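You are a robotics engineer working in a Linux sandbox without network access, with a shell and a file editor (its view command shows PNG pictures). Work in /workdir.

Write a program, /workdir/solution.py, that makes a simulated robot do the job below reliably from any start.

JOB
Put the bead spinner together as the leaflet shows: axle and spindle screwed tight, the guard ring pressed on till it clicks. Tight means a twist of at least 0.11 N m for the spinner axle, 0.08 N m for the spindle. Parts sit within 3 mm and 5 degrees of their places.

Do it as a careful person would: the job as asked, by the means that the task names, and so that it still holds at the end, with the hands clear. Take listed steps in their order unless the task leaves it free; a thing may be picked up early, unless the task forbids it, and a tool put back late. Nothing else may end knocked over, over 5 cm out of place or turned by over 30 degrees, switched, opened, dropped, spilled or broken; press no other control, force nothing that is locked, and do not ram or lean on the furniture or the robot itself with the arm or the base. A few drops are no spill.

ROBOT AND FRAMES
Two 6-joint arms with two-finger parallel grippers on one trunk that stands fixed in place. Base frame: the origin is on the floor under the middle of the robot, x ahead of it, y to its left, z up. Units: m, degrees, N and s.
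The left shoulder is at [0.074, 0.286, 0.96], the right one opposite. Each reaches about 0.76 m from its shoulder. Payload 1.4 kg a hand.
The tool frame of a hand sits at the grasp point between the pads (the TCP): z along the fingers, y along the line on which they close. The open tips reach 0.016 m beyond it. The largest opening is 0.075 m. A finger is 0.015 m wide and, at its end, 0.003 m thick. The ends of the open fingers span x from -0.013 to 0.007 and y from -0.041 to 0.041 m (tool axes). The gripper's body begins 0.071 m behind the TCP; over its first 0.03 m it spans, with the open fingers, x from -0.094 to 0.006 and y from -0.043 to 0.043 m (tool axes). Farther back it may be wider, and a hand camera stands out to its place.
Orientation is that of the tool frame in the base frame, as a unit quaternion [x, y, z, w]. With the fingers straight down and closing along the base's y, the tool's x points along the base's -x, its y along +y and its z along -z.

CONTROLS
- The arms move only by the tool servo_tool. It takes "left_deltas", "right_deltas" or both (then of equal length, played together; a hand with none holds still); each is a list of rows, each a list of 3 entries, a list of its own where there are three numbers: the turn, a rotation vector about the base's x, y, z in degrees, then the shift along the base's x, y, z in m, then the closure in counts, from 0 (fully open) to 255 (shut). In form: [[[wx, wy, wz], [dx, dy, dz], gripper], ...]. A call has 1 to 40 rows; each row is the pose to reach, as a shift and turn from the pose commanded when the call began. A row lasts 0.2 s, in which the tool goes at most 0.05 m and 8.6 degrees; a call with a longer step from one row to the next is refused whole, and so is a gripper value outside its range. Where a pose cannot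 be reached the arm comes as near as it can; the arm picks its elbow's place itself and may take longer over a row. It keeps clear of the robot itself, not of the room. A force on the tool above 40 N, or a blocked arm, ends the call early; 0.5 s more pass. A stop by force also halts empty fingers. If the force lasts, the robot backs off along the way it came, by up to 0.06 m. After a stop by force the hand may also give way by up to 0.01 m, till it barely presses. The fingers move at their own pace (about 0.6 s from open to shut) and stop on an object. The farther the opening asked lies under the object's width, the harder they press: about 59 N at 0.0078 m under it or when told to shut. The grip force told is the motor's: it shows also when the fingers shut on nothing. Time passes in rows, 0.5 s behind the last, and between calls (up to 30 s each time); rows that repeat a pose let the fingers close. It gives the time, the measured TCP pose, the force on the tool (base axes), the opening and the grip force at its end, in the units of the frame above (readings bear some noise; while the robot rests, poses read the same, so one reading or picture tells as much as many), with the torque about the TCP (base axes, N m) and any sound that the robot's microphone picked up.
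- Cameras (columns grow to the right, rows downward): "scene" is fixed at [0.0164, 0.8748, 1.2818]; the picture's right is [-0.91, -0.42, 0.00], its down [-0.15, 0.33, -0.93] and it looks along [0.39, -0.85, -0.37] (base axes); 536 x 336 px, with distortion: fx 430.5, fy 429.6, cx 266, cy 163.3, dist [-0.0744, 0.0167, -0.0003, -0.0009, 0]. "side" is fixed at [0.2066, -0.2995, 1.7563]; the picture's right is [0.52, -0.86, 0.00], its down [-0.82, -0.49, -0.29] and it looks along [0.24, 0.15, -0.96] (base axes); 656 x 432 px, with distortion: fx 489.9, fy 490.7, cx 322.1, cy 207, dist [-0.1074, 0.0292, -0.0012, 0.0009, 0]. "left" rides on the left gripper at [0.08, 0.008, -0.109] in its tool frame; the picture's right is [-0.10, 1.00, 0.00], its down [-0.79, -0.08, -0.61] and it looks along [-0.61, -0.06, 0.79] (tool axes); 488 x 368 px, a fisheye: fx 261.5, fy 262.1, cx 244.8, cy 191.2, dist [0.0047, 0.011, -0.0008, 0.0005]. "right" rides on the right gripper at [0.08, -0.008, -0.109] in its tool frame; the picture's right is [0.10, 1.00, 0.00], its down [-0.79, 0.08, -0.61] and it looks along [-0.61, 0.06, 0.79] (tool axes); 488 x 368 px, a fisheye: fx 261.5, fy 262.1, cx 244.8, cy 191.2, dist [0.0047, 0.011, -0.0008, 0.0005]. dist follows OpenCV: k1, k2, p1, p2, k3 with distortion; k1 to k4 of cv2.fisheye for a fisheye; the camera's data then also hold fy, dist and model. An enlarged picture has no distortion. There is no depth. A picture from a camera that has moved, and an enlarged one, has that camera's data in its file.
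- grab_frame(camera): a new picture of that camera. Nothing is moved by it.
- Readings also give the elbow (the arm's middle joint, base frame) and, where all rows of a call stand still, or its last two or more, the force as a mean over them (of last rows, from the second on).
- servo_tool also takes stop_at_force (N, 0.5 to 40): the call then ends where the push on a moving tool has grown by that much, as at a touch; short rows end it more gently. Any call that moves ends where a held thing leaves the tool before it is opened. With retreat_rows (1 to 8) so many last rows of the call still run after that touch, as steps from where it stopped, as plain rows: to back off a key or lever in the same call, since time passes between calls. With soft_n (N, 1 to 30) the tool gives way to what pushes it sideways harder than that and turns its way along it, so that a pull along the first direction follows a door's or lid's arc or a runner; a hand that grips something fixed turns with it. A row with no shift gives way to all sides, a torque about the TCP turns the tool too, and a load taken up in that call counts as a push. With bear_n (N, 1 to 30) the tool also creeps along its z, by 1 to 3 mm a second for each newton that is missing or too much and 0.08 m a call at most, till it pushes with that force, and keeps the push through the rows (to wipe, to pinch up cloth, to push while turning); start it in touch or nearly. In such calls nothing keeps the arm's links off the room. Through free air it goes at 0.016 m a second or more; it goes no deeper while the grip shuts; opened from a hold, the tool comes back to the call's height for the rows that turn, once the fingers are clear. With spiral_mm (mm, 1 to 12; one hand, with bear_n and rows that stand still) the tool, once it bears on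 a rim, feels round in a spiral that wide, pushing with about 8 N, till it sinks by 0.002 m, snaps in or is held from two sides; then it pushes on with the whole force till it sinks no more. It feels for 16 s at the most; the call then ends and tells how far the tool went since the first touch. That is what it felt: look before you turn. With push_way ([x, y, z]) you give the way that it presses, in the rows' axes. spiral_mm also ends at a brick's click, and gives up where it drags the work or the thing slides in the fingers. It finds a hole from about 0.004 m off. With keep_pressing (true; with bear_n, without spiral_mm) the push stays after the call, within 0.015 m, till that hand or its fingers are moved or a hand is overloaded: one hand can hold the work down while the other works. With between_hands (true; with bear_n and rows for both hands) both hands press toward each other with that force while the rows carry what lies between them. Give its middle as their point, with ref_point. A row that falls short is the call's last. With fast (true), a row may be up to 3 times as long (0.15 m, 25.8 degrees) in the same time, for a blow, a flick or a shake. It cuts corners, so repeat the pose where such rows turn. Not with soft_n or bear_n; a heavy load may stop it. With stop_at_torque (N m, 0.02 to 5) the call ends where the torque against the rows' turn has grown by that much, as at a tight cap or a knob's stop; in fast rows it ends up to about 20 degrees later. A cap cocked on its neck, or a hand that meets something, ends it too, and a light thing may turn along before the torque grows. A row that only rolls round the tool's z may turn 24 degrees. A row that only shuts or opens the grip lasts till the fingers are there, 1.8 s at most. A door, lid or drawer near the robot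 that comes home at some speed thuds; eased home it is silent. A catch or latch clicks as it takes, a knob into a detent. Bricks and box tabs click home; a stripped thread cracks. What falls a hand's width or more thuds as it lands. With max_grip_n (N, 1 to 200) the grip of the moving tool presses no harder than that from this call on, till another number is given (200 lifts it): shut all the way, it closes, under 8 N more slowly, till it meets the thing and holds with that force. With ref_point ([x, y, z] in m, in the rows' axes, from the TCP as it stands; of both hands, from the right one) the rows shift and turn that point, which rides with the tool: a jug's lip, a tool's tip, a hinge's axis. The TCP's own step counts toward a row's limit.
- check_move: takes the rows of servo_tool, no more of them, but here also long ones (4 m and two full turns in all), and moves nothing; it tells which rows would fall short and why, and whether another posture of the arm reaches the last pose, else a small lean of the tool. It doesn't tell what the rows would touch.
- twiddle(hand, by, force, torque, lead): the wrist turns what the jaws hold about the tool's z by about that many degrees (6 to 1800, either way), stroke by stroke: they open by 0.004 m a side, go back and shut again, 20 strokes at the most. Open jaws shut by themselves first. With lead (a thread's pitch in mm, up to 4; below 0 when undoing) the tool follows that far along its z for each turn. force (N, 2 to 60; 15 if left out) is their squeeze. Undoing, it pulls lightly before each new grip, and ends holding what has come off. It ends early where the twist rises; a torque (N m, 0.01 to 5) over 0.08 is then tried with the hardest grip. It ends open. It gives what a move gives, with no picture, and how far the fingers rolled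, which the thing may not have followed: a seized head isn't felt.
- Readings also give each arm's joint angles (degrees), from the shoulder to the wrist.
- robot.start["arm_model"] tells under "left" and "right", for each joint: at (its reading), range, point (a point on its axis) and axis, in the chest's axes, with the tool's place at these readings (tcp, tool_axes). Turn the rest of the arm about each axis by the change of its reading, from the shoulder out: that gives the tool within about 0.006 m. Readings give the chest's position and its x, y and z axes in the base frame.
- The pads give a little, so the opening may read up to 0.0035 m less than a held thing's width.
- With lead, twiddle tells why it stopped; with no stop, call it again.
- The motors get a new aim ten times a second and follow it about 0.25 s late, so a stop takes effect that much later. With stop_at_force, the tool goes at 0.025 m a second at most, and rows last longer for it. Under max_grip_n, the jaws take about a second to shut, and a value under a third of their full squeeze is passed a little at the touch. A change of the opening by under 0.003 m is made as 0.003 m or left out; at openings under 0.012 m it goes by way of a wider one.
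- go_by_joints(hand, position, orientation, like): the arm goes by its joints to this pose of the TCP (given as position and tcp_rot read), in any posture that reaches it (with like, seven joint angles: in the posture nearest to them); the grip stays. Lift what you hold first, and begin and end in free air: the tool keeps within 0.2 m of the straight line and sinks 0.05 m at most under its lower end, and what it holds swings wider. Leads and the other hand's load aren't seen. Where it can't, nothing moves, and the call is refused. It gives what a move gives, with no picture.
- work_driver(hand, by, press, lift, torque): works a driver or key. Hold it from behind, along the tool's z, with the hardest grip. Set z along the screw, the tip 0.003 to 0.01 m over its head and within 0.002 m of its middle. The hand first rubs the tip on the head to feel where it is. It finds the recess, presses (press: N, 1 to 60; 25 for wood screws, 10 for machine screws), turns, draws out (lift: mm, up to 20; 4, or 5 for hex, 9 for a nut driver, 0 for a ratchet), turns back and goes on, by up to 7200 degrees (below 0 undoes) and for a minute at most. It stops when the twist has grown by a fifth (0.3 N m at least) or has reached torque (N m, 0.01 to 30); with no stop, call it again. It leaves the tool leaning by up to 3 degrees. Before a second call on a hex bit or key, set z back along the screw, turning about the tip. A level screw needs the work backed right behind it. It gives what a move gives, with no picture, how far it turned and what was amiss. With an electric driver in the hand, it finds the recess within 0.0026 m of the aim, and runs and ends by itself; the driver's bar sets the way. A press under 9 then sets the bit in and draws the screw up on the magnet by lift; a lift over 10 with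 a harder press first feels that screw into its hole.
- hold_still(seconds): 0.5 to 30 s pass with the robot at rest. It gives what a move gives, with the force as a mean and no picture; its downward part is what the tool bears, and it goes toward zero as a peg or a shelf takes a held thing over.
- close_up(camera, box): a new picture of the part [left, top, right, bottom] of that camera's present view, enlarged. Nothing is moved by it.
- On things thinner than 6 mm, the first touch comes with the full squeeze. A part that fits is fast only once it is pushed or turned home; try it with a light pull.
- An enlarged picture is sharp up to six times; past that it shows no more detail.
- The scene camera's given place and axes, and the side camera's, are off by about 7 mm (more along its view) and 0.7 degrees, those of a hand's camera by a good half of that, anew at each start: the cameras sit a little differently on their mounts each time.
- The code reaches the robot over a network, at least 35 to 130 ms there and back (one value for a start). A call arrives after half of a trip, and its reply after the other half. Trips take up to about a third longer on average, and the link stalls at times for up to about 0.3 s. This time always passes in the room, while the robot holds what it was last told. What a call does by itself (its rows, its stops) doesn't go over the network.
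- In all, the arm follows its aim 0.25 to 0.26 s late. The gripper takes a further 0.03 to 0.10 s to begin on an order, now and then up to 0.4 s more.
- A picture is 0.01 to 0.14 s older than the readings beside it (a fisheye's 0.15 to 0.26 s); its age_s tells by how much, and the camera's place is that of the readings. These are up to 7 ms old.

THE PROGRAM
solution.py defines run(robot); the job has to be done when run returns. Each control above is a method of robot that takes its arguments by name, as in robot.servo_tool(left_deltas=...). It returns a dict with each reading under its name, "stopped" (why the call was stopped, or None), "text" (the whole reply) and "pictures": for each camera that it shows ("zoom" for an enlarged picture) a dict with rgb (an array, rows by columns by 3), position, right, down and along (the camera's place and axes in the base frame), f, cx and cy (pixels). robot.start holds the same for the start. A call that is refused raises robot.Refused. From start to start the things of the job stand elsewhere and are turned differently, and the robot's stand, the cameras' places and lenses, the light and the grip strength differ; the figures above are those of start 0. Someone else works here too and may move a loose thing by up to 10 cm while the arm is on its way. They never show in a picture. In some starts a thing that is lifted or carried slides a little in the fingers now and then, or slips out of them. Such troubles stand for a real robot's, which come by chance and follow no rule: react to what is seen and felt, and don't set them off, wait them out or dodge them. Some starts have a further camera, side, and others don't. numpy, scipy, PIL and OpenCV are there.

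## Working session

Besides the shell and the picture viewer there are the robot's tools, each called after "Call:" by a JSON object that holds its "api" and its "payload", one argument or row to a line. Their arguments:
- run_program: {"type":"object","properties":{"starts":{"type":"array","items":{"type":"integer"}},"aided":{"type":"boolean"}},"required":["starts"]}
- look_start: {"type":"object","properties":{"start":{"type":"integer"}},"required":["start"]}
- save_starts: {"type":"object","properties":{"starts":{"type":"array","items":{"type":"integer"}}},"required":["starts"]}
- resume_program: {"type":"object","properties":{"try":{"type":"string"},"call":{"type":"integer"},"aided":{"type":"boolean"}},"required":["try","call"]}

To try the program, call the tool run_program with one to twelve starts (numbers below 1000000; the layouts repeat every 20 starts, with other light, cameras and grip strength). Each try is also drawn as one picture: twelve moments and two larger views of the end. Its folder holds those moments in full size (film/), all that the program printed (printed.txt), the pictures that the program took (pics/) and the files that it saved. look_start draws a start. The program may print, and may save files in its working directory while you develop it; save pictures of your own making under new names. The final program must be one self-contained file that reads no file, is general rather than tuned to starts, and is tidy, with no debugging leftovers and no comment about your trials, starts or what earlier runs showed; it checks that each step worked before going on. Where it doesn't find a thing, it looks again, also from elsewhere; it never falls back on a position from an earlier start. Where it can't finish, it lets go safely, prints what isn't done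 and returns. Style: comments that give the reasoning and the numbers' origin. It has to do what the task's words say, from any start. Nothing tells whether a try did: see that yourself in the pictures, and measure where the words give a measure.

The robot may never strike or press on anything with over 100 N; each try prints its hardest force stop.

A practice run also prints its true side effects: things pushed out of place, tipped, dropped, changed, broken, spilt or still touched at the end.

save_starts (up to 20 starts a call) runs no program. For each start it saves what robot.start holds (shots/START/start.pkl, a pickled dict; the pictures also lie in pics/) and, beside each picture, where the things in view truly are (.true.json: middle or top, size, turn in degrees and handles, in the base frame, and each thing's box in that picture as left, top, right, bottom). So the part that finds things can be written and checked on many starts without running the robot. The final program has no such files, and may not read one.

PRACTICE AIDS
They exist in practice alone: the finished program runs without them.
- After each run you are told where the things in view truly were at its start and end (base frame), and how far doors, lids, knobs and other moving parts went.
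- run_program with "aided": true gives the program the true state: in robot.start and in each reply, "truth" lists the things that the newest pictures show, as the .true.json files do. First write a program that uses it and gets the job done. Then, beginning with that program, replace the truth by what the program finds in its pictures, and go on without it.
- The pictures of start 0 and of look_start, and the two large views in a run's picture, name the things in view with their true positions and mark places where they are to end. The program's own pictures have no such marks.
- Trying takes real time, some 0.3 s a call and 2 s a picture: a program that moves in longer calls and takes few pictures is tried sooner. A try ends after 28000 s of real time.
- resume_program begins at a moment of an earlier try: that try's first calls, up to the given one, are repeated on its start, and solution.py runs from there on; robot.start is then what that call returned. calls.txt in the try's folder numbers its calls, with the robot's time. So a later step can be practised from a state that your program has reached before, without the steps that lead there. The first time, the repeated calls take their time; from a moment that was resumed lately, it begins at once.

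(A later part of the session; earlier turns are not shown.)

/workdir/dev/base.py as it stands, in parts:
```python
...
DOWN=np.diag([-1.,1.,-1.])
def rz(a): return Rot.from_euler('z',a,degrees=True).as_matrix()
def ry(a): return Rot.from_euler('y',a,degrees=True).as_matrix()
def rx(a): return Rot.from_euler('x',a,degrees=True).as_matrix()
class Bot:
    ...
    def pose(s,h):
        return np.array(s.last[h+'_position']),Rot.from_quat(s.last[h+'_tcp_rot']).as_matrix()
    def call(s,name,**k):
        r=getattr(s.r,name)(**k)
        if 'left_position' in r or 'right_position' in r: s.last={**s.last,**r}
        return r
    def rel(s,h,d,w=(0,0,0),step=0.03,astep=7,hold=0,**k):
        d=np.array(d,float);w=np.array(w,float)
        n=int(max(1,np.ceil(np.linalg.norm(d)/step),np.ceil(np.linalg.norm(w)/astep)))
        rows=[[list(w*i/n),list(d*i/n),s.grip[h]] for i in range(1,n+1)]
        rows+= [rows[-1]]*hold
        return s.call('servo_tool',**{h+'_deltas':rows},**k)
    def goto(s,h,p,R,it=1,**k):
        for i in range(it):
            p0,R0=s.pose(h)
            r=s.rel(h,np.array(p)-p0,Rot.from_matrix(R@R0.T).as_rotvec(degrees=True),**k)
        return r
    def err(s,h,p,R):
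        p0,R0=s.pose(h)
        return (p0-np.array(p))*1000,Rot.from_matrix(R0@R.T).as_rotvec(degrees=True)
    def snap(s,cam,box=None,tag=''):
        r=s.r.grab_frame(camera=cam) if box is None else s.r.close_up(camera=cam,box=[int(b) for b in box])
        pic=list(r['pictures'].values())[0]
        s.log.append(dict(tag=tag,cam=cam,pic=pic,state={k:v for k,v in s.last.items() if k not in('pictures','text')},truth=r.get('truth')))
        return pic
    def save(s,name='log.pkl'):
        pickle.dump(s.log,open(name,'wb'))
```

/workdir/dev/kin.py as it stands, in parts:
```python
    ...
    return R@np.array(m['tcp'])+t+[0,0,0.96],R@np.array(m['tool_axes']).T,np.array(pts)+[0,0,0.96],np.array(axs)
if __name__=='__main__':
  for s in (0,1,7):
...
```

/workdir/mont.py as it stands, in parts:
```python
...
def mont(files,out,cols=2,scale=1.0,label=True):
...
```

View /workdir/v/a1.png

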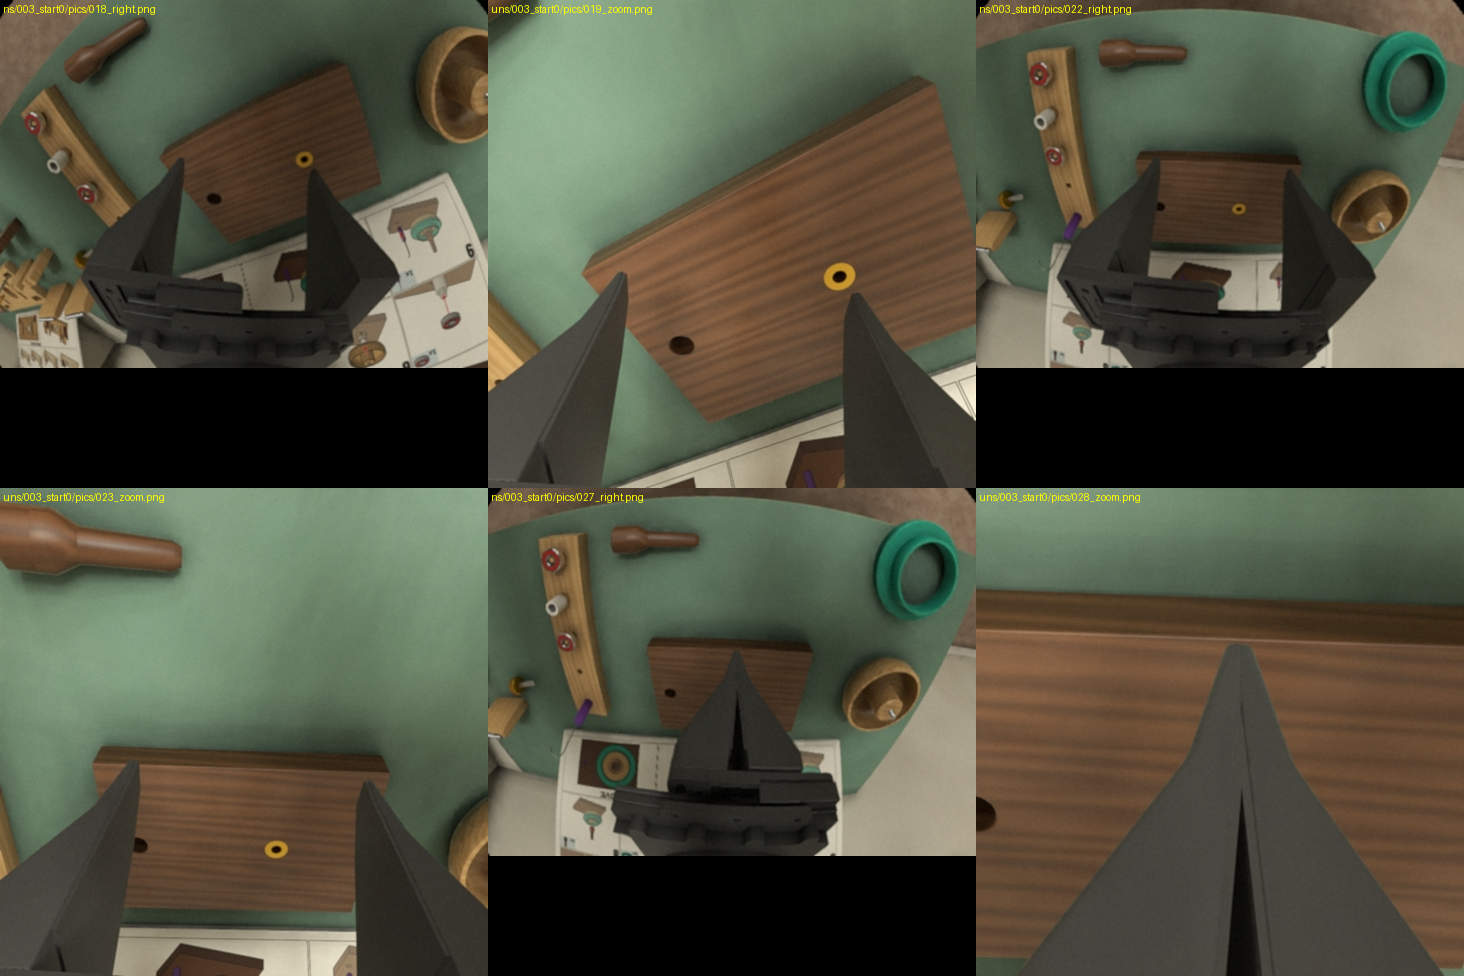

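```bash
cd /workdir; cat >> dev/base.py <<'EOF'

import cv2
BASE={'left':np.array([0.06,0.3]),'right':np.array([0.06,-0.3])}
LIM=np.array([[-148,173],[-88,118],[2,175],[-88,88],[2,178],[-118,118.]])
def ik(h,p,R):
    W=np.array(p)-R@[0.044,0,0.1663]
    d=W[:2]-BASE[h]; psi=np.degrees(np.arctan2(d[1],d[0]))
    A=rz(-psi)@R; z=A[:,2]
    lat=np.degrees(np.arcsin(np.clip(z[1],-1,1))); pitch=np.degrees(np.arctan2(-z[0],-z[2]))
    B=(ry(pitch)@rx(lat)@DOWN).T@A
    roll=np.degrees(np.arctan2(B[1,0],B[0,0]))
    r=np.hypot(*d)-0.02+0.074*np.sin(np.radians(pitch)); zz=W[2]-0.96+0.074*np.cos(np.radians(pitch))
    L1,L2=0.264,np.hypot(.245,.06); D=np.hypot(r,zz)
    if D>L1+L2-1e-6: return None
    a=np.degrees(np.arccos(np.clip((L1*L1+D*D-L2*L2)/(2*L1*D),-1,1))); e=np.degrees(np.arccos(np.clip((D*D-L1*L1-L2*L2)/(2*L1*L2),-1,1)))
    q2=np.degrees(np.arctan2(r,zz))-a; q4=e+np.degrees(np.arctan2(.06,.245)); q5=pitch+180-q2-q4
    s=1 if h=='right' else -1
    return np.array([s*psi,q2,q4,q5,90-s*lat,s*roll])
def margin(h,p,R):
    q=ik(h,p,R)
    return -99 if q is None else float(np.minimum(q-LIM[:,0],LIM[:,1]-q).min())
def camR(pic): return np.c_[pic['right'],pic['down'],pic['along']]
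def proj_c(pic,X):
    X=np.atleast_2d(X); f=pic['f']; fy=pic.get('fy',f); m=pic.get('model')
    if m=='fisheye':
        r=np.hypot(X[:,0],X[:,1])+1e-12; t=np.arctan2(r,X[:,2]); k=pic['dist']
        s=t*(1+k[0]*t**2+k[1]*t**4+k[2]*t**6+k[3]*t**8)/r; x,y=X[:,0]*s,X[:,1]*s
    else:
        x,y=X[:,0]/X[:,2],X[:,1]/X[:,2]
        if m=='radial':
            k1,k2,p1,p2,k3=pic['dist']; r2=x*x+y*y; s=1+k1*r2+k2*r2**2+k3*r2**3
            x,y=x*s+2*p1*x*y+p2*(r2+2*x*x),y*s+p1*(r2+2*y*y)+2*p2*x*y
    return np.c_[f*x+pic['cx'],fy*y+pic['cy']]
def proj(pic,X): return proj_c(pic,(np.atleast_2d(X)-pic['position'])@camR(pic))
def truth(r,name): return [t for t in r['truth'] if t['name']==name]
def zoom_at(b,cam,X,half,tag=''):
    pic=dict(b.r.start['pictures'][cam])
    if cam in BASE:
        s=b.r.start; p0=np.array(s[cam+'_position']);R0=Rot.from_quat(s[cam+'_tcp_rot']).as_matrix(); p,R=b.pose(cam)
        pic['position']=p+R@R0.T@(pic['position']-p0)
        for k in('right','down','along'): pic[k]=R@R0.T@pic[k]
    u,v=proj(pic,X)[0]; H,W=pic['rgb'].shape[:2]
    box=[max(0,u-half),max(0,v-half),min(W,u+half),min(H,v+half)]
    return b.snap(cam,box,tag)
EOF
cat > dev/t.py <<'EOF'
exec(open('dev/base.py').read())
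L=pickle.load(open('runs/003_start0/log.pkl','rb'))
for e in L[::2]:
    s=e['state']
    for h in BASE:
        print(h,ik(h,s[h+'_position'],Rot.from_quat(s[h+'_tcp_rot']).as_matrix()),s[h+'_joint angles'])
print(ik('right',[0.4,-0.2,0.85],rx(20)@DOWN),ik('left',[0.4,0.2,0.85],rx(20)@DOWN))
import sys; sys.path.insert(0,'dev'); import kin
for h,p in(('right',[0.4,-0.2,0.85]),('left',[0.4,0.2,0.85])):
    q=ik(h,p,rx(20)@ry(-10)@DOWN); st=pickle.load(open('shots/0/start.pkl','rb')); print(kin.fk(st['arm_model'][h],np.insert(q,2,0))[0])
EOF
python3 dev/t.py | tail -9
cat > dev/e2.py <<'EOF'
def run(robot):
    b=Bot(robot)
    T={t['name']:np.array(t['centre']) for t in robot.start['truth']}
    F=T['spinner foot']
    rng=np.random.default_rng(1)
    for h in('right','left'):
        o='left' if h=='right' else 'right'; sg=1 if h=='right' else -1
        b.goto(o,[0.28,sg*0.42,0.96],DOWN,step=0.045)
        n=0
        while n<14:
            p=F+[rng.uniform(-.09,.02),rng.uniform(-.08,.08),rng.uniform(.09,.17)]
            R=rz(rng.uniform(-80,80))@ry(rng.uniform(-25,5))@rx(rng.uniform(-10,10))@DOWN
            if margin(h,p,R)<4: continue
            n+=1
            r=b.goto(h,p,R,step=0.045,astep=8); print(h,*b.err(h,p,R),b.last[h+'_joint angles'],b.last[h+'_wrist_force'],r['stopped'])
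            b.snap(h,tag='cal')
        # small moves
        for d in ([.001,0,0],[.001,0,0],[.001,0,0],[-.001,0,0],[-.001,0,0],[-.001,0,0],[0,.001,0],[0,.001,0],[0,-.002,0],[0,0,.002],[0,0,-.002],[.005,0,0],[-.005,0,0]):
            p0,R0=b.pose(h); b.rel(h,d); e=b.err(h,p0,R0); robot.hold_still(seconds=1); r=b.call('hold_still',seconds=0.5); print('small',d,*e,*b.err(h,p0,R0))
    b.save()
EOF
cat dev/base.py dev/e2.py > solution.py
```

```text
left [44.3654 18.0914 88.0912 74.2181 90.4096 44.3668] [44.4, 18.1, 0.0, 88.1, 74.2, 90.4, 44.4]
right [21.0831 74.5394 17.3984 86.4799 90.1819 52.5461] [21.1, 75.1, 0.0, 16.2, 87.1, 90.2, 52.6]
left [44.3654 18.0914 88.0912 74.2181 90.4096 44.3668] [44.4, 18.1, 0.0, 88.1, 74.2, 90.4, 44.4]
right [26.9576 54.493  52.4546 73.2581 90.1527 26.7287] [26.9, 54.4, 0.0, 52.6, 73.2, 90.1, 26.8]
left [44.3654 18.0914 88.0912 74.2181 90.4096 44.3668] [44.4, 18.1, 0.0, 88.1, 74.2, 90.4, 44.4]
right [26.9084 54.6001 52.3219 73.3859 90.1013 26.6795] [26.9, 54.5, 0.0, 52.6, 73.2, 90.1, 26.6]
[ 6.4073 30.7215 98.0742 48.8784 70.1302  6.8148] [ 22.2218  39.3214  84.0483  64.4678 108.4585  23.4972]
[ 0.4  -0.2   0.85]
[0.4  0.2  0.85]
```

Call:
{"api": "run_program", "payload": {
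  "starts": [10,16],
  "aided": true
}}

```text
start 10: the program ran to its end; ended at 155 s after 136 calls; force stops 0; side effects: none; picture: runs/004_start10/film.png
truly, at the start (base frame, m): spinner foot middle [0.464, -0.097, 0.75], turned -87.0 degrees; ball bearing middle [0.388, -0.274, 0.768], turned 91.0 degrees; ball bearing middle [0.304, -0.276, 0.768], turned 91.0 degrees; spacer sleeve middle [0.346, -0.275, 0.773], turned 91.0 degrees; spinner bowl middle [0.459, 0.086, 0.77], turned 88.0 degrees; beading needle middle [0.476, -0.275, 0.796], turned 111.0 degrees; spinner axle middle [0.335, -0.083, 0.753], turned -11.0 degrees; guard ring middle [0.331, 0.064, 0.752], turned -84.0 degrees; spindle middle [0.296, -0.159, 0.75], turned -178.0 degrees; peg block middle [0.394, -0.274, 0.755], turned -89.0 degrees; brake cheek middle [0.358, -0.465, 0.774], turned -93.0 degrees; plain cheek middle [0.428, -0.465, 0.771], turned -86.0 degrees; coil bridge middle [0.503, -0.425, 0.779], turned 3.0 degrees; leaflet middle [0.64, -0.075, 0.873], turned -90.0 degrees; brake cheek middle [0.358, -0.545, 0.774], turned -87.0 degrees; plain cheek middle [0.428, -0.545, 0.771], turned -94.0 degrees
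truly, at the end (base frame, m): spinner foot middle [0.464, -0.097, 0.75], turned -87.0 degrees; ball bearing middle [0.388, -0.274, 0.768], turned 91.0 degrees; ball bearing middle [0.304, -0.276, 0.768], turned 91.0 degrees; spacer sleeve middle [0.346, -0.275, 0.773], turned 91.0 degrees; spinner bowl middle [0.459, 0.086, 0.77], turned 88.0 degrees; beading needle middle [0.476, -0.275, 0.796], turned 111.0 degrees; spinner axle middle [0.335, -0.083, 0.753], turned -11.0 degrees; guard ring middle [0.331, 0.064, 0.752], turned -84.0 degrees; spindle middle [0.296, -0.159, 0.75], turned -178.0 degrees; leaflet middle [0.64, -0.075, 0.873], turned -90.0 degrees; brake cheek middle [0.358, -0.465, 0.774], turned -93.0 degrees; peg block middle [0.394, -0.274, 0.755], turned -89.0 degrees; brake cheek middle [0.358, -0.545, 0.774], turned -87.0 degrees; plain cheek middle [0.428, -0.465, 0.771], turned -86.0 degrees; plain cheek middle [0.428, -0.545, 0.771], turned -94.0 degrees; coil bridge middle [0.503, -0.425, 0.779], turned 3.0 degrees
676 3.285  0.0355] [0.1422 0.2552 0.8521] [41.1, 51.5, 0.0, 47.9, 74.7, 89.6, 19.5] [-3.4, 2.8, -0.3] None
left [ 0.7033 -1.5262  5.8812] [-0.4088 -0.1108 -0.6147] [44.8, 55.0, 0.0, 53.0, 60.0, 97.4, 34.9] [2.6, -3.2, 0.7] None
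left [-0.7732 -1.1583 -6.4009] [ 0.2026  0.2995 -0.5181] [43.1, 47.8, 0.0, 59.4, 74.8, 99.3, 86.8] [3.2, -3.5, 0.2] None
left [-0.6789  0.6515  5.7798] [-0.7867  0.058   0.9175] [50.3, 52.1, 0.0, 56.5, 62.2, 105.5, 83.8] [0.6, 0.3, 0.4] None
left [ 1.9434 -2.3474  0.873 ] [ 0.0833 -0.7647 -0.5301] [34.5, 65.0, 0.0, 25.7, 79.3, 87.3, 89.5] [-4.4, 3.2, -0.1] None
left [-0.4916  2.6578 -3.5869] [0.3043 0.2277 0.5395] [52.1, 60.6, 0.0, 43.6, 65.4, 104.2, 66.5] [3.2, -4.9, 1.4] None
left [-2.2411  0.3674 -2.4077] [ 0.6921 -0.0134  0.0536] [44.8, 44.1, 0.0, 74.4, 36.4, 93.4, 23.8] [4.7, -6.5, -0.6] None
left [3.1901 1.656  2.4408] [-0.1332 -0.648   0.0668] [51.6, 61.5, 0.0, 33.8, 81.2, 108.3, 111.4] [-6.1, 7.3, -2.3] None
left [-1.7397  2.4231 -4.8356] [0.8733 0.459  0.2624] [51.9, 60.3, 0.0, 39.8, 77.6, 104.7, 110.8] [-5.6, 7.0, -1.8] None
left [-0.7337 -6.258   3.1007] [ 0.3247  0.7001 -0.1727] [44.9, 51.0, 0.0, 60.3, 45.0, 86.1, -28.7] [3.1, -3.4, 0.3] None
small [0.001, 0, 0] [-0.1  0.2 -0.4] [ 0.0678  0.0893 -0.0071] [ 0.   0.3 -0.4] [ 0.0678  0.0893 -0.0071]
small [0.001, 0, 0] [0.5 0.6 0.1] [ 0.0964 -0.045   0.0904] [0.6 0.6 0.1] [ 0.0964 -0.045   0.0904]
small [0.001, 0, 0] [1.6 0.7 0.9] [-0.0904 -0.0824  0.0964] [1.7 0.6 1.1] [-0.0904 -0.0824  0.0964]
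small [-0.001, 0, 0] [-0.2 -0.2  0.3] [0. 0. 0.] [-0.2 -0.1  0.1] [0. 0. 0.]
small [-0.001, 0, 0] [-2.4 -0.9 -1.3] [ 0.1739  0.142  -0.2604] [-1.2  0.4 -1.5] [ 0.0686  0.2394 -0.1262]
small [-0.001, 0, 0] [-1.5  0.4 -0.8] [ 0.0677  0.0894 -0.0071] [-1.5  0.5 -1. ] [ 0.2473  0.1039 -0.081 ]
small [0, 0.001, 0] [-0.2  0.9 -0.1] [0. 0. 0.] [-0.2  1.  -0.3] [0. 0. 0.]
small [0, 0.001, 0] [0.3 0.4 0. ] [-0.0223  0.007   0.0894] [ 0.5  0.4 -0.1] [-0.0223  0.007   0.0894]
small [0, -0.002, 0] [-0.1 -0.9  0.6] [-0.0677 -0.0894  0.007 ] [ 0.  -1.   0.9] [-0.0677 -0.0894  0.007 ]
small [0, 0, 0.002] [-0.1 -0.3  0.9] [-0.1417 -0.0511 -0.1726] [ 0.  -0.4  1. ] [-0.1417 -0.0511 -0.1726]
small [0, 0, -0.002] [0.5 0.7 0.4] [ 0.0738 -0.0382  0.1797] [0.  0.1 0.1] [ 0.0738 -0.0382  0.1797]
small [0.005, 0, 0] [ 4.4 -1.9  4.5] [-0.5098 -0.5138 -0.1161] [ 5.  -1.8  4.9] [-0.5098 -0.5138 -0.1161]
small [-0.005, 0, 0] [-4.6  2.4 -7. ] [ 0.6618  0.6621 -0.055 ] [-4.8  2.3 -7.2] [ 0.6404  0.8192 -0.0854]

start 16: the program ran to its end; ended at 157 s after 136 calls; force stops 0; side effects: none; picture: runs/004_start16/film.png
truly, at the start (base frame, m): spinner foot middle [0.419, 0.041, 0.75], turned -90.0 degrees; ball bearing middle [0.367, -0.168, 0.768], turned 76.0 degrees; ball bearing middle [0.286, -0.148, 0.768], turned 76.0 degrees; spacer sleeve middle [0.327, -0.158, 0.773], turned 76.0 degrees; spinner bowl middle [0.42, 0.214, 0.77], turned 91.0 degrees; beading needle middle [0.452, -0.191, 0.796], turned 96.0 degrees; spinner axle middle [0.256, -0.023, 0.753], turned -172.0 degrees; guard ring middle [0.262, 0.081, 0.752], turned 101.0 degrees; spindle middle [0.304, 0.217, 0.75], turned -172.0 degrees; peg block middle [0.373, -0.169, 0.755], turned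 -104.0 degrees; leaflet middle [0.599, 0.064, 0.873], turned -91.0 degrees; brake cheek middle [0.308, -0.365, 0.774], turned -93.0 degrees; coil bridge middle [0.453, -0.325, 0.779], turned 3.0 degrees; plain cheek middle [0.378, -0.365, 0.771], turned -86.0 degrees; brake cheek middle [0.308, -0.445, 0.774], turned -87.0 degrees; plain cheek middle [0.378, -0.445, 0.771], turned -94.0 degrees
truly, at the end (base frame, m): spinner foot middle [0.419, 0.041, 0.75], turned -90.0 degrees; ball bearing middle [0.367, -0.168, 0.768], turned 76.0 degrees; ball bearing middle [0.286, -0.148, 0.768], turned 76.0 degrees; spacer sleeve middle [0.327, -0.158, 0.773], turned 76.0 degrees; spinner bowl middle [0.42, 0.214, 0.77], turned 91.0 degrees; beading needle middle [0.452, -0.191, 0.796], turned 96.0 degrees; spinner axle middle [0.256, -0.023, 0.753], turned -172.0 degrees; guard ring middle [0.262, 0.081, 0.752], turned 101.0 degrees; spindle middle [0.304, 0.217, 0.75], turned -172.0 degrees; leaflet middle [0.599, 0.064, 0.873], turned -91.0 degrees; brake cheek middle [0.308, -0.445, 0.774], turned -87.0 degrees; brake cheek middle [0.308, -0.365, 0.774], turned -93.0 degrees; plain cheek middle [0.378, -0.445, 0.771], turned -94.0 degrees; plain cheek middle [0.378, -0.365, 0.771], turned -86.0 degrees; coil bridge middle [0.453, -0.435, 0.779], turned -3.0 degrees; seed bead dish middle [0.283, -0.57, 0.753], turned 90.0 degrees
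ne
left [-2.3671  1.0864 -3.3005] [-0.3674  0.1181 -0.0664] [29.9, 23.7, 0.0, 103.0, 43.7, 96.3, 71.9] [-5.1, 1.2, -0.1] None
left [-1.9465  0.7382  5.0813] [-0.1824 -0.0569  0.2048] [38.5, 53.8, 0.0, 50.7, 82.0, 110.6, 96.3] [-6.8, 5.9, -1.9] None
left [ 1.1393  1.4013 -3.552 ] [ 0.5735  0.1558 -0.0161] [42.3, 42.2, 0.0, 74.9, 74.6, 102.1, 99.3] [4.8, -3.6, 0.3] None
left [-1.0788 -3.5797 -1.122 ] [ 0.1367  0.3367 -0.0173] [37.9, 31.5, 0.0, 86.4, 50.4, 100.3, 7.3] [-2.5, 3.5, -1.0] None
left [ 2.9676 -1.115   2.4355] [-0.2546 -0.161   0.0203] [30.0, 21.7, 0.0, 95.6, 56.4, 88.3, 7.5] [4.1, -2.3, 0.6] None
left [-0.9642  2.7915  1.1622] [ 0.0107 -0.3994  0.0845] [33.8, 42.7, 0.0, 78.3, 59.8, 84.4, 33.0] [-2.4, 2.0, 0.9] None
left [-1.404   1.7538 -1.1425] [-0.7138  0.2507 -0.154 ] [41.0, 41.0, 0.0, 76.5, 65.1, 113.9, 105.4] [-4.2, 4.1, -1.6] None
left [ 0.6033 -2.2262 -1.6188] [0.0671 0.0993 0.3673] [35.0, 26.9, 0.0, 102.9, 37.7, 95.8, 26.1] [1.4, -1.5, -0.4] None
left [-0.5383  2.0989  1.0359] [-0.1567 -0.7092 -0.2681] [45.2, 42.5, 0.0, 67.3, 69.4, 92.8, 27.0] [-2.6, 3.3, -0.8] None
left [ 3.3607 -0.9777  1.3541] [ 0.1191 -0.1458  0.3021] [29.8, 47.8, 0.0, 57.5, 73.4, 85.1, -3.9] [4.5, -2.1, 0.9] None
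small [0.001, 0, 0] [-0.6 -0.6 -0.2] [0. 0. 0.] [-0.6 -0.6 -0.2] [0. 0. 0.]
small [0.001, 0, 0] [0.1 0.3 0.2] [ 0.0332  0.1096 -0.005 ] [0.1 0.3 0.2] [ 0.0332  0.1096 -0.005 ]
small [0.001, 0, 0] [0.8 0.3 0.2] [0. 0. 0.] [ 0.9 -0.2  0.4] [-0.0332 -0.1096  0.005 ]
small [-0.001, 0, 0] [-0.2  0.3 -1.3] [ 0.0332  0.1096 -0.005 ] [-0.3  0.3 -1.4] [ 0.0332  0.1096 -0.005 ]
small [-0.001, 0, 0] [-1.6  0.  -0.9] [ 0.176   0.1808 -0.1196] [-1.3  0.3 -1.2] [ 0.176   0.1808 -0.1196]
small [-0.001, 0, 0] [-1.1 -0.9 -0.4] [ 0.0331  0.1045 -0.1144] [-1.3 -0.1 -0.9] [ 0.0667  0.219  -0.0099]
small [0, 0.001, 0] [-0.7  1.3 -1. ] [ 0.1762  0.1857 -0.0103] [-0.8  1.3 -1. ] [ 0.1762  0.1857 -0.0103]
small [0, 0.001, 0] [0.4 0.7 0.2] [0. 0. 0.] [0.4 0.7 0.2] [0. 0. 0.]
small [0, -0.002, 0] [-0.4 -1.3  0.4] [-0.034  -0.1143 -0.1047] [-0.1 -1.3  0.6] [-0.034  -0.1143 -0.1047]
small [0, 0, 0.002] [-0.1 -0.4  0.6] [-0.1483 -0.0803 -0.1376] [-0.1 -0.6  0.4] [-0.1483 -0.0803 -0.1376]
small [0, 0, -0.002] [ 0.  -0.5  0.4] [-0.0336 -0.1095  0.0049] [-0.1  0.2  0.1] [0. 0. 0.]
small [0.005, 0, 0] [ 5.4 -1.3  4.2] [-0.3106 -0.6184  0.1395] [ 5.5 -1.3  4.2] [-0.4537 -0.6943  0.1449]
small [-0.005, 0, 0] [-5.2  1.2 -6.2] [ 0.63    0.8852 -0.0454] [-5.2  1.9 -5.7] [ 0.5204  0.9187 -0.0458]
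```

```bash
cd /workdir; cat > dev/fit.py <<'EOF'
from scipy.optimize import least_squares
from scipy import ndimage as ndi
def box_edges(lo,hi,cam,n=24):
    """silhouette edges of a box (object frame) from cam: points, tangents, outward"""
    lo=np.array(lo);hi=np.array(hi);X=[];T=[];O=[]
    for a in range(3):
        b,c=(a+1)%3,(a+2)%3
        for sb in(0,1):
            for sc in(0,1):
                vb=cam[b]>hi[b] if sb else cam[b]<lo[b]; vc=cam[c]>hi[c] if sc else cam[c]<lo[c]
                if vb==vc: continue
                m=max(2,int(n*(hi[a]-lo[a])/0.1)); P=np.zeros((m,3)); P[:,a]=lo[a]+(np.arange(m)+.5)/m*(hi[a]-lo[a])
                P[:,b]=(lo,hi)[sb][b];P[:,c]=(lo,hi)[sc][c]; o=np.zeros(3);o[b]=2*sb-1;o[c]=2*sc-1
                X.append(P);T.append(np.tile(np.eye(3)[a],(m,1)));O.append(np.tile(o,(m,1)))
    return np.vstack(X),np.vstack(T),np.vstack(O)
def circle(c,r,n=24):
    a=np.arange(n)*2*np.pi/n;o=np.c_[np.cos(a),np.sin(a),0*a]
    return np.array(c)+r*o,np.c_[-o[:,1],o[:,0],0*a],o
def edge_search(pic,img,X,T,O,rng,thr):
    u=proj(pic,X);t=proj(pic,X+1e-4*T)-u;n=np.c_[-t[:,1],t[:,0]];n/=np.linalg.norm(n,axis=1)[:,None]+1e-12
    n*=np.sign(((proj(pic,X+1e-4*O)-u)*n).sum(1))[:,None]
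    s=np.arange(-rng-1,rng+1.01,0.5);P=u[:,None]+n[:,None]*s[None,:,None]
    v=ndi.map_coordinates(img,[P[...,1],P[...,0]],order=1,cval=np.nan)
    g=np.nan_to_num(v[:,:-4]-v[:,4:],nan=-9);k=g.argmax(1);i=np.arange(len(k));ok=(g[i,k]>thr)&(k>0)&(k<g.shape[1]-1)&(g.min(1)>-8)
    k=np.clip(k,1,g.shape[1]-2);a,b,c=g[i,k-1],g[i,k],g[i,k+1]
    d=s[2:-2][k]+0.5*np.clip(0.5*(a-c)/(a-2*b+c-1e-9),-1,1)
    return u+n*d[:,None],n,ok
def overlay(pic,sets,scale=2):
    im=cv2.resize(pic['rgb'],None,fx=scale,fy=scale,interpolation=cv2.INTER_CUBIC)
    for U,c in sets:
        for u in U:
            if np.isfinite(u).all() and abs(u).max()<5000: cv2.circle(im,tuple(int(round(x)) for x in (u+.5)*scale-.5),1,c,-1)
    return im
EOF
cat > dev/cal.py <<'EOF'
exec(open('dev/base.py').read());exec(open('dev/fit.py').read())
import sys; sys.path.insert(0,'.'); from mont import mont
def fitfoot(pic,F,yaw,ranges=(20,20,12,6,3,2)):
    rgb=cv2.GaussianBlur(pic['rgb'].astype(np.float32),(0,0),0.7)+4
    img=np.log(rgb[...,0]/rgb[...,1]); R=rz(yaw);p=np.array([F[0],F[1],0.74])
    fing=(abs(img)<0.06)&(rgb.max(2)<90); fing=cv2.dilate(cv2.morphologyEx(fing.astype(np.uint8),cv2.MORPH_OPEN,np.ones((5,5))),np.ones((7,7)))>0
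    img[fing]=np.nan
    for rg in ranges:
        X,T,O=box_edges([-.081,-.058,0],[.081,.058,.0205],R.T@(pic['position']-p))
        U,n,ok=edge_search(pic,img,X@R.T+p,T@R.T,O@R.T,rg,0.12)
        def res(x): return ((proj(pic,X[ok]@(Rot.from_rotvec(x[3:]).as_matrix()@R).T+p+x[:3]*.1)-U[ok])*n[ok]).sum(1)
        s=least_squares(res,np.zeros(6),loss='cauchy',f_scale=max(.4,rg/6)); R=Rot.from_rotvec(s.x[3:]).as_matrix()@R;p=p+s.x[:3]*.1
    return R,p,ok.sum(),np.median(abs(s.fun)),overlay(pic,[(proj(pic,X@R.T+p),(255,255,0)),(U[ok],(255,0,0))],1)
if __name__=='__main__':
  out=[]
  for run,F,yaw in(('004_start10',[0.464,-0.097],-87),('004_start16',[0.419,0.041],-90)):
    L=pickle.load(open(f'runs/{run}/log.pkl','rb'));ims=[]
    for e in L:
        R,p,n,r,im=fitfoot(e['pic'],F,yaw);ims.append(im);h=e['cam'];s=e['state']
        # true = E * read
        E=rz(yaw)@R.T;tcp=np.array(s[h+'_position']);tt=E@(tcp-p)+[F[0],F[1],0.74]
        Rt=Rot.from_quat(s[h+'_tcp_rot']).as_matrix()
        print(h[0],n,'%.2f'%r,np.round((tt-tcp)*1000,1),np.round(Rot.from_matrix(E).as_rotvec(degrees=True),2),'tool',np.round(Rt.T@Rot.from_matrix(E).as_rotvec(degrees=True),2),np.delete(np.round(s[h+'_joint angles']),2))
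        out.append((run,h,tcp,Rt,tt,E@Rt,s[h+'_joint angles'],n,r))
    mont(ims[::3][:8],f'v/cal_{run}.png',4,0.8)
  pickle.dump(out,open('v/cal.pkl','wb'))
EOF
python3 dev/cal.py
```

```text
r 80 0.12 [ 1.6 -3.  -4.1] [-3.49 -0.83  0.67] tool [ 1.65  3.01 -1.24] [ 37.  41.  77.  48.  83. -34.]
r 110 0.17 [-0.9  0.9 -5.1] [-3.08  0.17  2.37] tool [ 0.86 -2.9  -2.45] [21. 41. 72. 67. 93. 96.]
r 128 0.16 [-1.5 -6.  -3.2] [-2.56 -0.47  1.11] tool [ 1.94 -0.88 -1.86] [ 37.  33.  88.  46. 106.  44.]
r 138 0.16 [-4.6 -3.7 -4.7] [-2.51 -1.11  1.69] tool [ 1.07 -1.98 -2.31] [ 23.  17. 103.  46.  94.  56.]
r 104 0.17 [-6.  -7.6 -0.6] [-0.99 -1.15  1.84] tool [-0.52 -1.18 -2.01] [ 30.  37.  77.  48. 104.  62.]
r 132 0.13 [ 2.6 -8.6 -1.1] [-1.01  0.33  1.84] tool [ 0.27  1.18 -1.75] [ 20.  36.  77.  64.  80. -25.]
r 127 0.12 [-2.  -5.3 -2.7] [-1.78 -0.43  2.1 ] tool [ 0.01 -1.53 -2.33] [ 29.  20. 105.  48.  96.  98.]
r 138 0.15 [-2.2 -1.9 -3.4] [-2.29 -0.53  0.97] tool [ 2.09 -0.36 -1.4 ] [21. 31. 81. 57. 89. 20.]
r 117 0.12 [ 2.2 -4.2 -3.1] [-2.61 -0.77  0.67] tool [ 2.05  1.47 -1.24] [ 34.  27.  91.  45.  81. -11.]
r 130 0.18 [ 2.7 -6.2 -1.8] [-0.51 -0.05  1.94] tool [ 0.32  0.38 -1.95] [ 26.  29.  83.  68.  90. -32.]
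r 123 0.12 [ 1.6 -5.   1.9] [-1.6   0.25  2.52] tool [ 1.17  0.97 -2.58] [ 23.  32.  83.  64.  94. -12.]
r 97 0.18 [  3.1 -10.7  -0.9] [-1.71 -0.22  1.21] tool [ 0.24  1.57 -1.38] [ 32.  24.  92.  48.  77. -39.]
r 102 0.14 [-1.4  0.3 -4.6] [-2.81  0.2   1.86] tool [ 0.73 -2.35 -2.3 ] [22. 34. 81. 57. 96. 96.]
r 79 0.10 [-4.  -5.4 -3.9] [-0.46 -1.14  2.26] tool [-1.18 -1.15 -1.97] [ 18.  39.  68.  72. 104.  73.]
l 125 0.13 [ 0.3 15.  -6.2] [ 1.89  0.28 -3.46] tool [-1.37 -0.74  3.64] [46. 56. 46. 75. 95. 82.]
l 131 0.14 [ 3.4 14.5 -2.2] [ 1.37  0.54 -2.67] tool [-0.51  1.11  2.79] [41. 63. 27. 78. 92. 19.]
l 136 0.19 [ 4.4 16.5 -3.7] [ 2.74  0.1  -4.31] tool [-1.23  0.86  4.88] [44. 64. 36. 60. 96. 40.]
l 130 0.15 [-1.4 13.6 -5.2] [ 1.83  1.07 -4.38] tool [-1.31  0.06  4.68] [42. 53. 54. 66. 99. 83.]
l 124 0.21 [ 7.4 17.4 -4.8] [ 0.04  1.06 -2.99] tool [0.64 1.12 2.9 ] [41. 52. 48. 75. 90. 20.]
l 117 0.12 [ 4.2 17.4 -1.1] [ 1.72  1.36 -4.33] tool [-0.39  1.69  4.53] [45. 55. 53. 60. 97. 35.]
l 128 0.23 [-1.6 14.1 -6.1] [ 0.88  0.91 -5.  ] tool [-0.46 -0.17  5.14] [43. 48. 59. 75. 99. 87.]
l 122 0.16 [-2.1 20.2 -5.3] [ 3.45  0.45 -3.03] tool [-2.09 -1.12  3.95] [ 50.  52.  56.  62. 106.  84.]
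l 98 0.17 [ -7.8  17.  -17. ] [ 2.79  2.72 -3.97] tool [-4.02 -0.02  3.85] [34. 65. 26. 79. 87. 90.]
l 101 0.23 [ 5.3 14.7 -3.9] [ 2.32 -0.33 -2.49] tool [-1.31 -0.74  3.07] [ 52.  61.  44.  65. 104.  66.]
l 124 0.16 [ 3.9 14.8 -5.5] [ 2.12  0.01 -3.03] tool [-0.59  1.15  3.46] [45. 44. 74. 36. 93. 24.]
l 125 0.16 [-4.  14.6 -7.8] [ 3.31  0.21 -3.42] tool [-0.76 -2.1   4.21] [ 52.  62.  34.  81. 108. 111.]
l 122 0.13 [-2.7 16.3 -8.5] [ 2.86  0.38 -3.24] tool [-0.99 -1.81  3.82] [ 52.  60.  40.  78. 105. 111.]
l 131 0.26 [ 6.3  6.3 -5.2] [ 1.61  0.3  -2.74] tool [0.97 1.23 2.78] [ 45.  51.  60.  45.  86. -29.]
r 76 0.18 [1.3 0.  4.3] [-1.28 -0.96 -1.54] tool [1.69 0.94 1.09] [ 52.  60.  43.  61.  86. -19.]
r 109 0.15 [0.5 2.1 2.4] [-2.8  -0.66 -0.73] tool [ 0.11 -2.88  0.68] [ 39.  48.  59.  73.  93. 114.]
r 102 0.12 [-4.1  0.3  4.1] [-0.51 -2.03 -0.88] tool [ 0.51 -2.06  0.81] [ 54.  51.  57.  64. 108.  61.]
r 138 0.16 [-5.4 -0.5  4.6] [-0.7  -2.47 -0.71] tool [-0.67 -2.54  0.46] [44. 26. 90. 52. 99. 77.]
r 105 0.17 [-6.1 -3.5  6.6] [ 0.43 -2.42 -0.63] tool [-1.47 -1.88  0.87] [ 46.  54.  48.  66. 107.  78.]
r 124 0.15 [-0.5 -6.3  5. ] [-0.12 -0.86 -1.08] tool [ 0.8  -0.66  0.9 ] [38. 42. 68. 64. 81. -6.]
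r 138 0.16 [-5.2 -0.4  3.4] [-1.24 -2.67 -1.38] tool [ 1.53 -2.72  0.89] [39. 39. 67. 63. 92. 37.]
r 91 0.12 [-1.2 -2.1  3.1] [-0.86 -1.58 -1.65] tool [ 2.18 -0.58  0.92] [52. 41. 68. 51. 86.  6.]
r 126 0.12 [-2.2 -3.   5.1] [ 0.47 -1.51 -0.71] tool [ 1.02 -1.2   0.73] [ 45.  41.  65.  75.  90. -13.]
r 120 0.13 [-1.8 -1.7  7. ] [-0.   -1.52  0.  ] tool [ 0.89 -1.23  0.09] [42. 41. 68. 71. 94.  7.]
r 96 0.16 [-1.3 -4.6  5.3] [-0.52 -1.19 -1.48] tool [1.71 0.17 0.96] [ 50.  37.  74.  51.  83. -22.]
r 78 0.13 [-4.  -0.2  4.1] [-0.13 -2.95  0.16] tool [-2.25 -1.84  0.53] [ 37.  47.  52.  84. 105.  91.]
r 112 0.14 [-1.1 -0.7  3.2] [-0.5  -2.31 -1.2 ] tool [ 1.86 -1.55  1.08] [52. 52. 53. 70. 93. 16.]
r 78 0.13 [-2.9  2.   4.6] [-1.23 -1.51 -0.26] tool [-0.81 -1.76  0.37] [ 40.  50.  60.  70. 108. 107.]
l 138 0.22 [2.7 4.6 1.8] [ 0.24 -0.18  0.8 ] tool [-0.35 -0.14 -0.77] [40. 54. 49. 71. 91. 27.]
l 133 0.13 [2.8 4.8 5. ] [-0.07  0.87  0.99] tool [ 0.18  0.74 -1.08] [31. 28. 89. 52. 90.  9.]
l 132 0.16 [1.4 3.2 0.3] [1.24 0.21 0.88] tool [-1.17  0.82 -0.57] [48. 31. 91. 44. 96. 18.]
l 137 0.14 [1.6 6.2 2.6] [0.23 0.48 0.63] tool [-0.4   0.42 -0.58] [35. 31. 96. 33. 94. 32.]
l 124 0.15 [0.8 6.  3.1] [-0.3   0.86  0.02] tool [-0.36  0.83 -0.07] [ 30.  24. 103.  44.  96.  72.]
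l 104 0.26 [ 2.6 -1.   1.6] [2.13 1.05 1.55] tool [-2.48 -1.11 -0.79] [ 38.  54.  51.  82. 111.  96.]
l 128 0.13 [ 3.8 -0.1  2.7] [2.04 0.61 1.46] tool [-1.98 -1.11 -1.23] [ 42.  42.  75.  75. 102.  99.]
l 132 0.13 [1.  0.3 2.7] [-0.06 -0.02  0.4 ] tool [-0.05  0.01 -0.41] [ 38.  32.  86.  50. 100.   7.]
l 127 0.15 [4.3 7.8 4.7] [-0.68  0.91  0.27] tool [ 0.94  0.57 -0.4 ] [30. 22. 96. 56. 88.  8.]
l 104 0.14 [6.4 6.7 2.9] [0.11 0.98 0.6 ] tool [-0.05  0.94 -0.68] [34. 43. 78. 60. 84. 33.]
l 108 0.20 [-0.5  1.4  2. ] [1.51 0.83 1.08] tool [-1.71 -1.04 -0.36] [ 41.  41.  76.  65. 114. 105.]
l 121 0.11 [1.6 3.7 2.8] [0.12 0.77 0.56] tool [-0.14  0.78 -0.55] [ 35.  27. 103.  38.  96.  26.]
l 129 0.12 [3.9 1.9 0.6] [ 1.04 -0.19  1.04] tool [-1.08  0.18 -1.  ] [45. 42. 67. 69. 93. 27.]
l 136 0.17 [5.8 6.1 1.3] [-0.98  1.16  0.9 ] tool [ 1.43  0.34 -0.97] [30. 48. 58. 73. 85. -4.]
```

View /workdir/v/cal_004_start10.png

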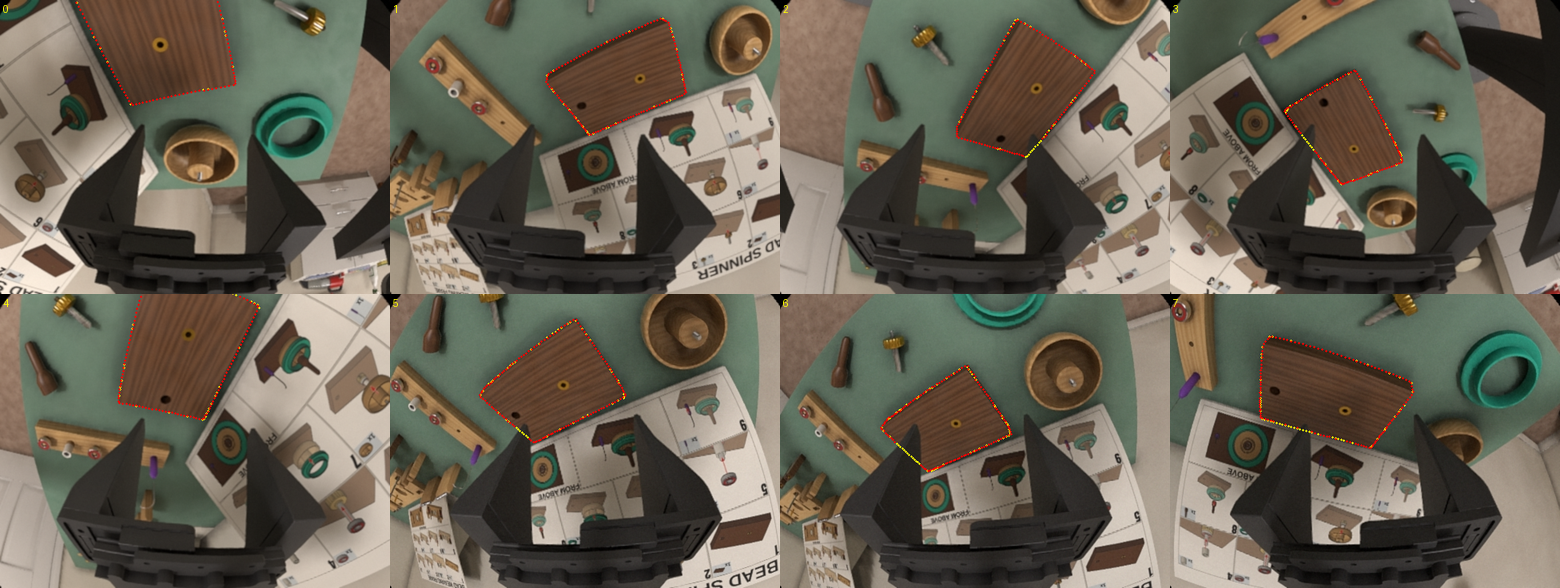

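```bash
cd /workdir; cat > dev/cal2.py <<'EOF'
exec(open('dev/base.py').read());exec(open('dev/fit.py').read())
import sys; sys.path.insert(0,'dev'); import kin
D=pickle.load(open('v/cal.pkl','rb'));AM=pickle.load(open('shots/0/start.pkl','rb'))['arm_model']
J=[0,1,3,4,5,6]
for run in('004_start10','004_start16'):
  for h in BASE:
    d=[e for e in D if e[0]==run and e[1]==h and e[7]>100]
    pre=[]
    for k,e in enumerate(d):
        _,_,pts,ax=kin.fk(AM[h],e[6]); Jm=np.r_[np.cross(ax,e[2]-pts).T*1000*np.pi/180,ax.T][:,J]
        y=np.r_[(e[4]-e[2])*1000,Rot.from_matrix(e[5]@e[3].T).as_rotvec(degrees=True)]
        M=np.zeros((6,6));M[:3,:3]=e[3];M[3:,3:]=e[3]
        pre.append((Jm,M,y,np.array(e[6])[J]))
    w=np.array([1,1,1,3,3,3.])
    for name in('off','off+mount','off+mount+gain'):
        A=[];Y=[]
        for Jm,M,y,q in pre:
            a=[Jm]
            if 'mount' in name:a.append(M)
            if 'gain' in name:a.append(Jm*(q-np.mean([p[3] for p in pre],0))/57)
            A.append(np.hstack(a)*w[:,None]);Y.append(y*w)
        A=np.vstack(A);Y=np.concatenate(Y);x=np.linalg.solve(A.T@A+0.3*np.eye(A.shape[1]),A.T@Y);r=(Y-A@x).reshape(-1,6)/w
        print(run,h,name,'rms',np.round(r.std(0),2),'x',np.round(x,1))
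        if name=='off+mount' and h=='left':
            print(np.round([np.linalg.solve(p[0],ri) for p,ri in zip(pre,r)],1).T)
EOF
python3 dev/cal2.py
```

```text
004_start10 left off rms [2.58 2.92 1.92 0.62 0.7  0.72] x [-1.  -0.4  1.7  0.1  0.2 -4.8]
004_start10 left off+mount rms [1.46 2.08 1.94 0.46 0.37 0.73] x [-0.7  0.7 -0.   1.3  0.3 -3.4 -3.2  3.8 -0.7  0.8 -0.5  0.8]
[[ 0.1  0.1  0.1 -0.1 -0.8 -0.4 -0.1  0.1  0.1  0.1  0.4  0.1  0.3]
 [ 0.8 -1.   1.4  1.2 -0.9  0.3 -0.1 -0.3  0.8 -0.2 -0.2 -0.3  0.2]
 [-1.2  1.3 -3.4 -2.4  1.8 -1.3  0.8  0.4 -1.8  0.2  0.9  1.2 -0.1]
 [ 0.6 -0.3  2.4  1.3 -1.3  1.5 -1.5  0.7  0.8  0.1 -0.5 -0.8 -0.4]
 [ 0.2  0.3  0.2 -0.7 -0.8 -0.8 -0.5  0.5  0.6  0.1  0.6  0.2  0.3]
 [ 0.2  0.9 -1.  -0.9 -0.2 -1.  -1.5  0.4  1.   0.4  0.4  0.3  1. ]]
004_start10 left off+mount+gain rms [1.48 2.06 1.76 0.41 0.35 0.69] x [-0.7  0.6  0.1  1.   0.2 -3.7 -2.7  4.5 -1.   0.5 -0.4  0.6 -0.2 -1.6 -0.9 -0.7  1.8 -0.4]
004_start10 right off rms [2.2  2.68 1.5  0.8  0.48 0.42] x [ 0.3  0.1  0.4  0.   1.8 -1.7]
004_start10 right off+mount rms [1.57 2.35 1.59 0.73 0.37 0.44] x [ 0.4  0.8 -0.4  0.4  1.8 -1.5  1.7 -1.6 -2.  -0.3 -0.4 -0.2]
004_start10 right off+mount+gain rms [1.41 2.23 1.57 0.7  0.45 0.37] x [ 0.3  0.8 -0.6  0.7  1.8 -1.3  1.6 -1.3 -1.1 -0.5 -0.5 -0.3 -1.1  0.   0.3 -0.9 -1.  -0.1]
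004_start16 left off rms [2.19 2.96 1.2  0.89 0.42 0.41] x [-0.7  0.5 -1.3  1.5 -0.   0. ]
004_start16 left off+mount rms [0.97 1.88 1.1  0.61 0.39 0.41] x [ -0.9   1.9  -1.2   0.6  -0.5  -0.3  -0.8   0.7 -10.4  -0.1  -0.9  -0.2]
[[ 0.3 -0.1  0.5 -0.2 -0.8  0.4  0.3  0.5 -0.9 -0.5  0.2 -0.1  0.5 -0.5]
 [-0.8  0.1  0.6 -0.1 -0.6  2.5  0.7 -0.2 -0.3  0.5 -0.1  0.2  0.3  0.5]
 [ 1.2 -0.6 -0.5 -0.1  1.2 -4.7 -1.2  0.3  0.4 -0.8 -0.  -0.2 -0.1 -0.7]
 [-0.9  0.8  0.6  0.1 -1.2  3.4  1.  -0.5 -0.1  0.7  0.3  0.2 -0.1  0.4]
 [ 0.4 -0.2  1.  -0.2 -1.3  0.5  0.5  0.3 -0.9 -0.5  0.2 -0.4  0.9 -0.9]
 [ 0.2  0.1  0.5 -0.3 -1.4  1.2  1.1  0.2 -1.4 -0.8  0.3 -0.2  0.7 -0.5]]
004_start16 left off+mount+gain rms [0.85 1.55 1.15 0.61 0.38 0.46] x [-0.8  1.9 -1.9  1.4 -0.5 -0.3 -0.7  0.7 -8.1 -0.  -1.  -0.3  1.2  0.8  0.9  0.2 -0.   0.3]
004_start16 right off rms [2.43 2.41 1.67 0.91 0.67 0.33] x [ 0.7 -1.8  1.9 -0.8  1.8  1.3]
004_start16 right off+mount rms [1.54 1.88 1.36 0.63 0.48 0.34] x [ 0.5 -0.4  0.3  0.   1.4  0.4  2.1 -0.7 -4.  -0.2 -1.2  0.8]
004_start16 right off+mount+gain rms [1.41 1.94 1.31 0.58 0.51 0.33] x [ 0.5 -0.4  0.   0.5  1.4  0.5  1.7 -0.5 -2.3 -0.4 -1.4  0.7 -0.1  0.6  0.2 -0.5 -1.8  0. ]
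```

```bash
cd /workdir; cat > dev/e3.py <<'EOF'
def run(robot):
    b=Bot(robot)
    T={t['name']:np.array(t['centre']) for t in robot.start['truth']}
    b.goto('left',[0.28,0.42,0.96],DOWN,step=0.045)
    h='right'
    def view(name,X,yaw,back,up,half,tilt=0):
        R=rz(yaw)@ry(tilt)@DOWN; p=X+rz(yaw)@[back,0,up]
        print(name,round(margin(h,p,R)))
        q=b.pose(h)[0]; b.goto(h,[p[0],p[1],0.88],R,step=.045); b.goto(h,p,R); b.snap(h,tag=name+'_full'); zoom_at(b,h,X,half,name)
    view('axle',T['spinner axle'],0,0.07,0.06,48)
    view('axle',T['spinner axle'],70,0.07,0.06,48)
    view('spindle',T['spindle'],0,0.07,0.06,62)
    view('spindle',T['spindle'],-60,0.05,0.06,62)
    view('bearing',T['ball bearing'],60,0.03,0.05,32)
    view('sleeve',T['spacer sleeve'],60,0.01,0.04,32)
    view('needle',T['beading needle'],-20,-0.05,0.05,90,-30)
    view('needle',T['beading needle'],60,-0.05,0.05,90,-30)
    view('hole',T['spinner foot'],20,0.01,0.06,130)
    b.goto(h,[0.3,-0.42,0.96],DOWN,step=0.045)
    h='left'
    view('ring',T['guard ring'],0,0.02,0.06,110)
    view('ring',T['guard ring'],-30,-0.03,0.05,100,-20)
    view('bowl',T['spinner bowl'],0,0.0,0.08,90)
    view('bowl',T['spinner bowl'],-30,-0.04,0.06,90,-30)
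    b.save()
EOF
cat dev/base.py dev/e3.py > solution.py
```

```text
(no output)
```

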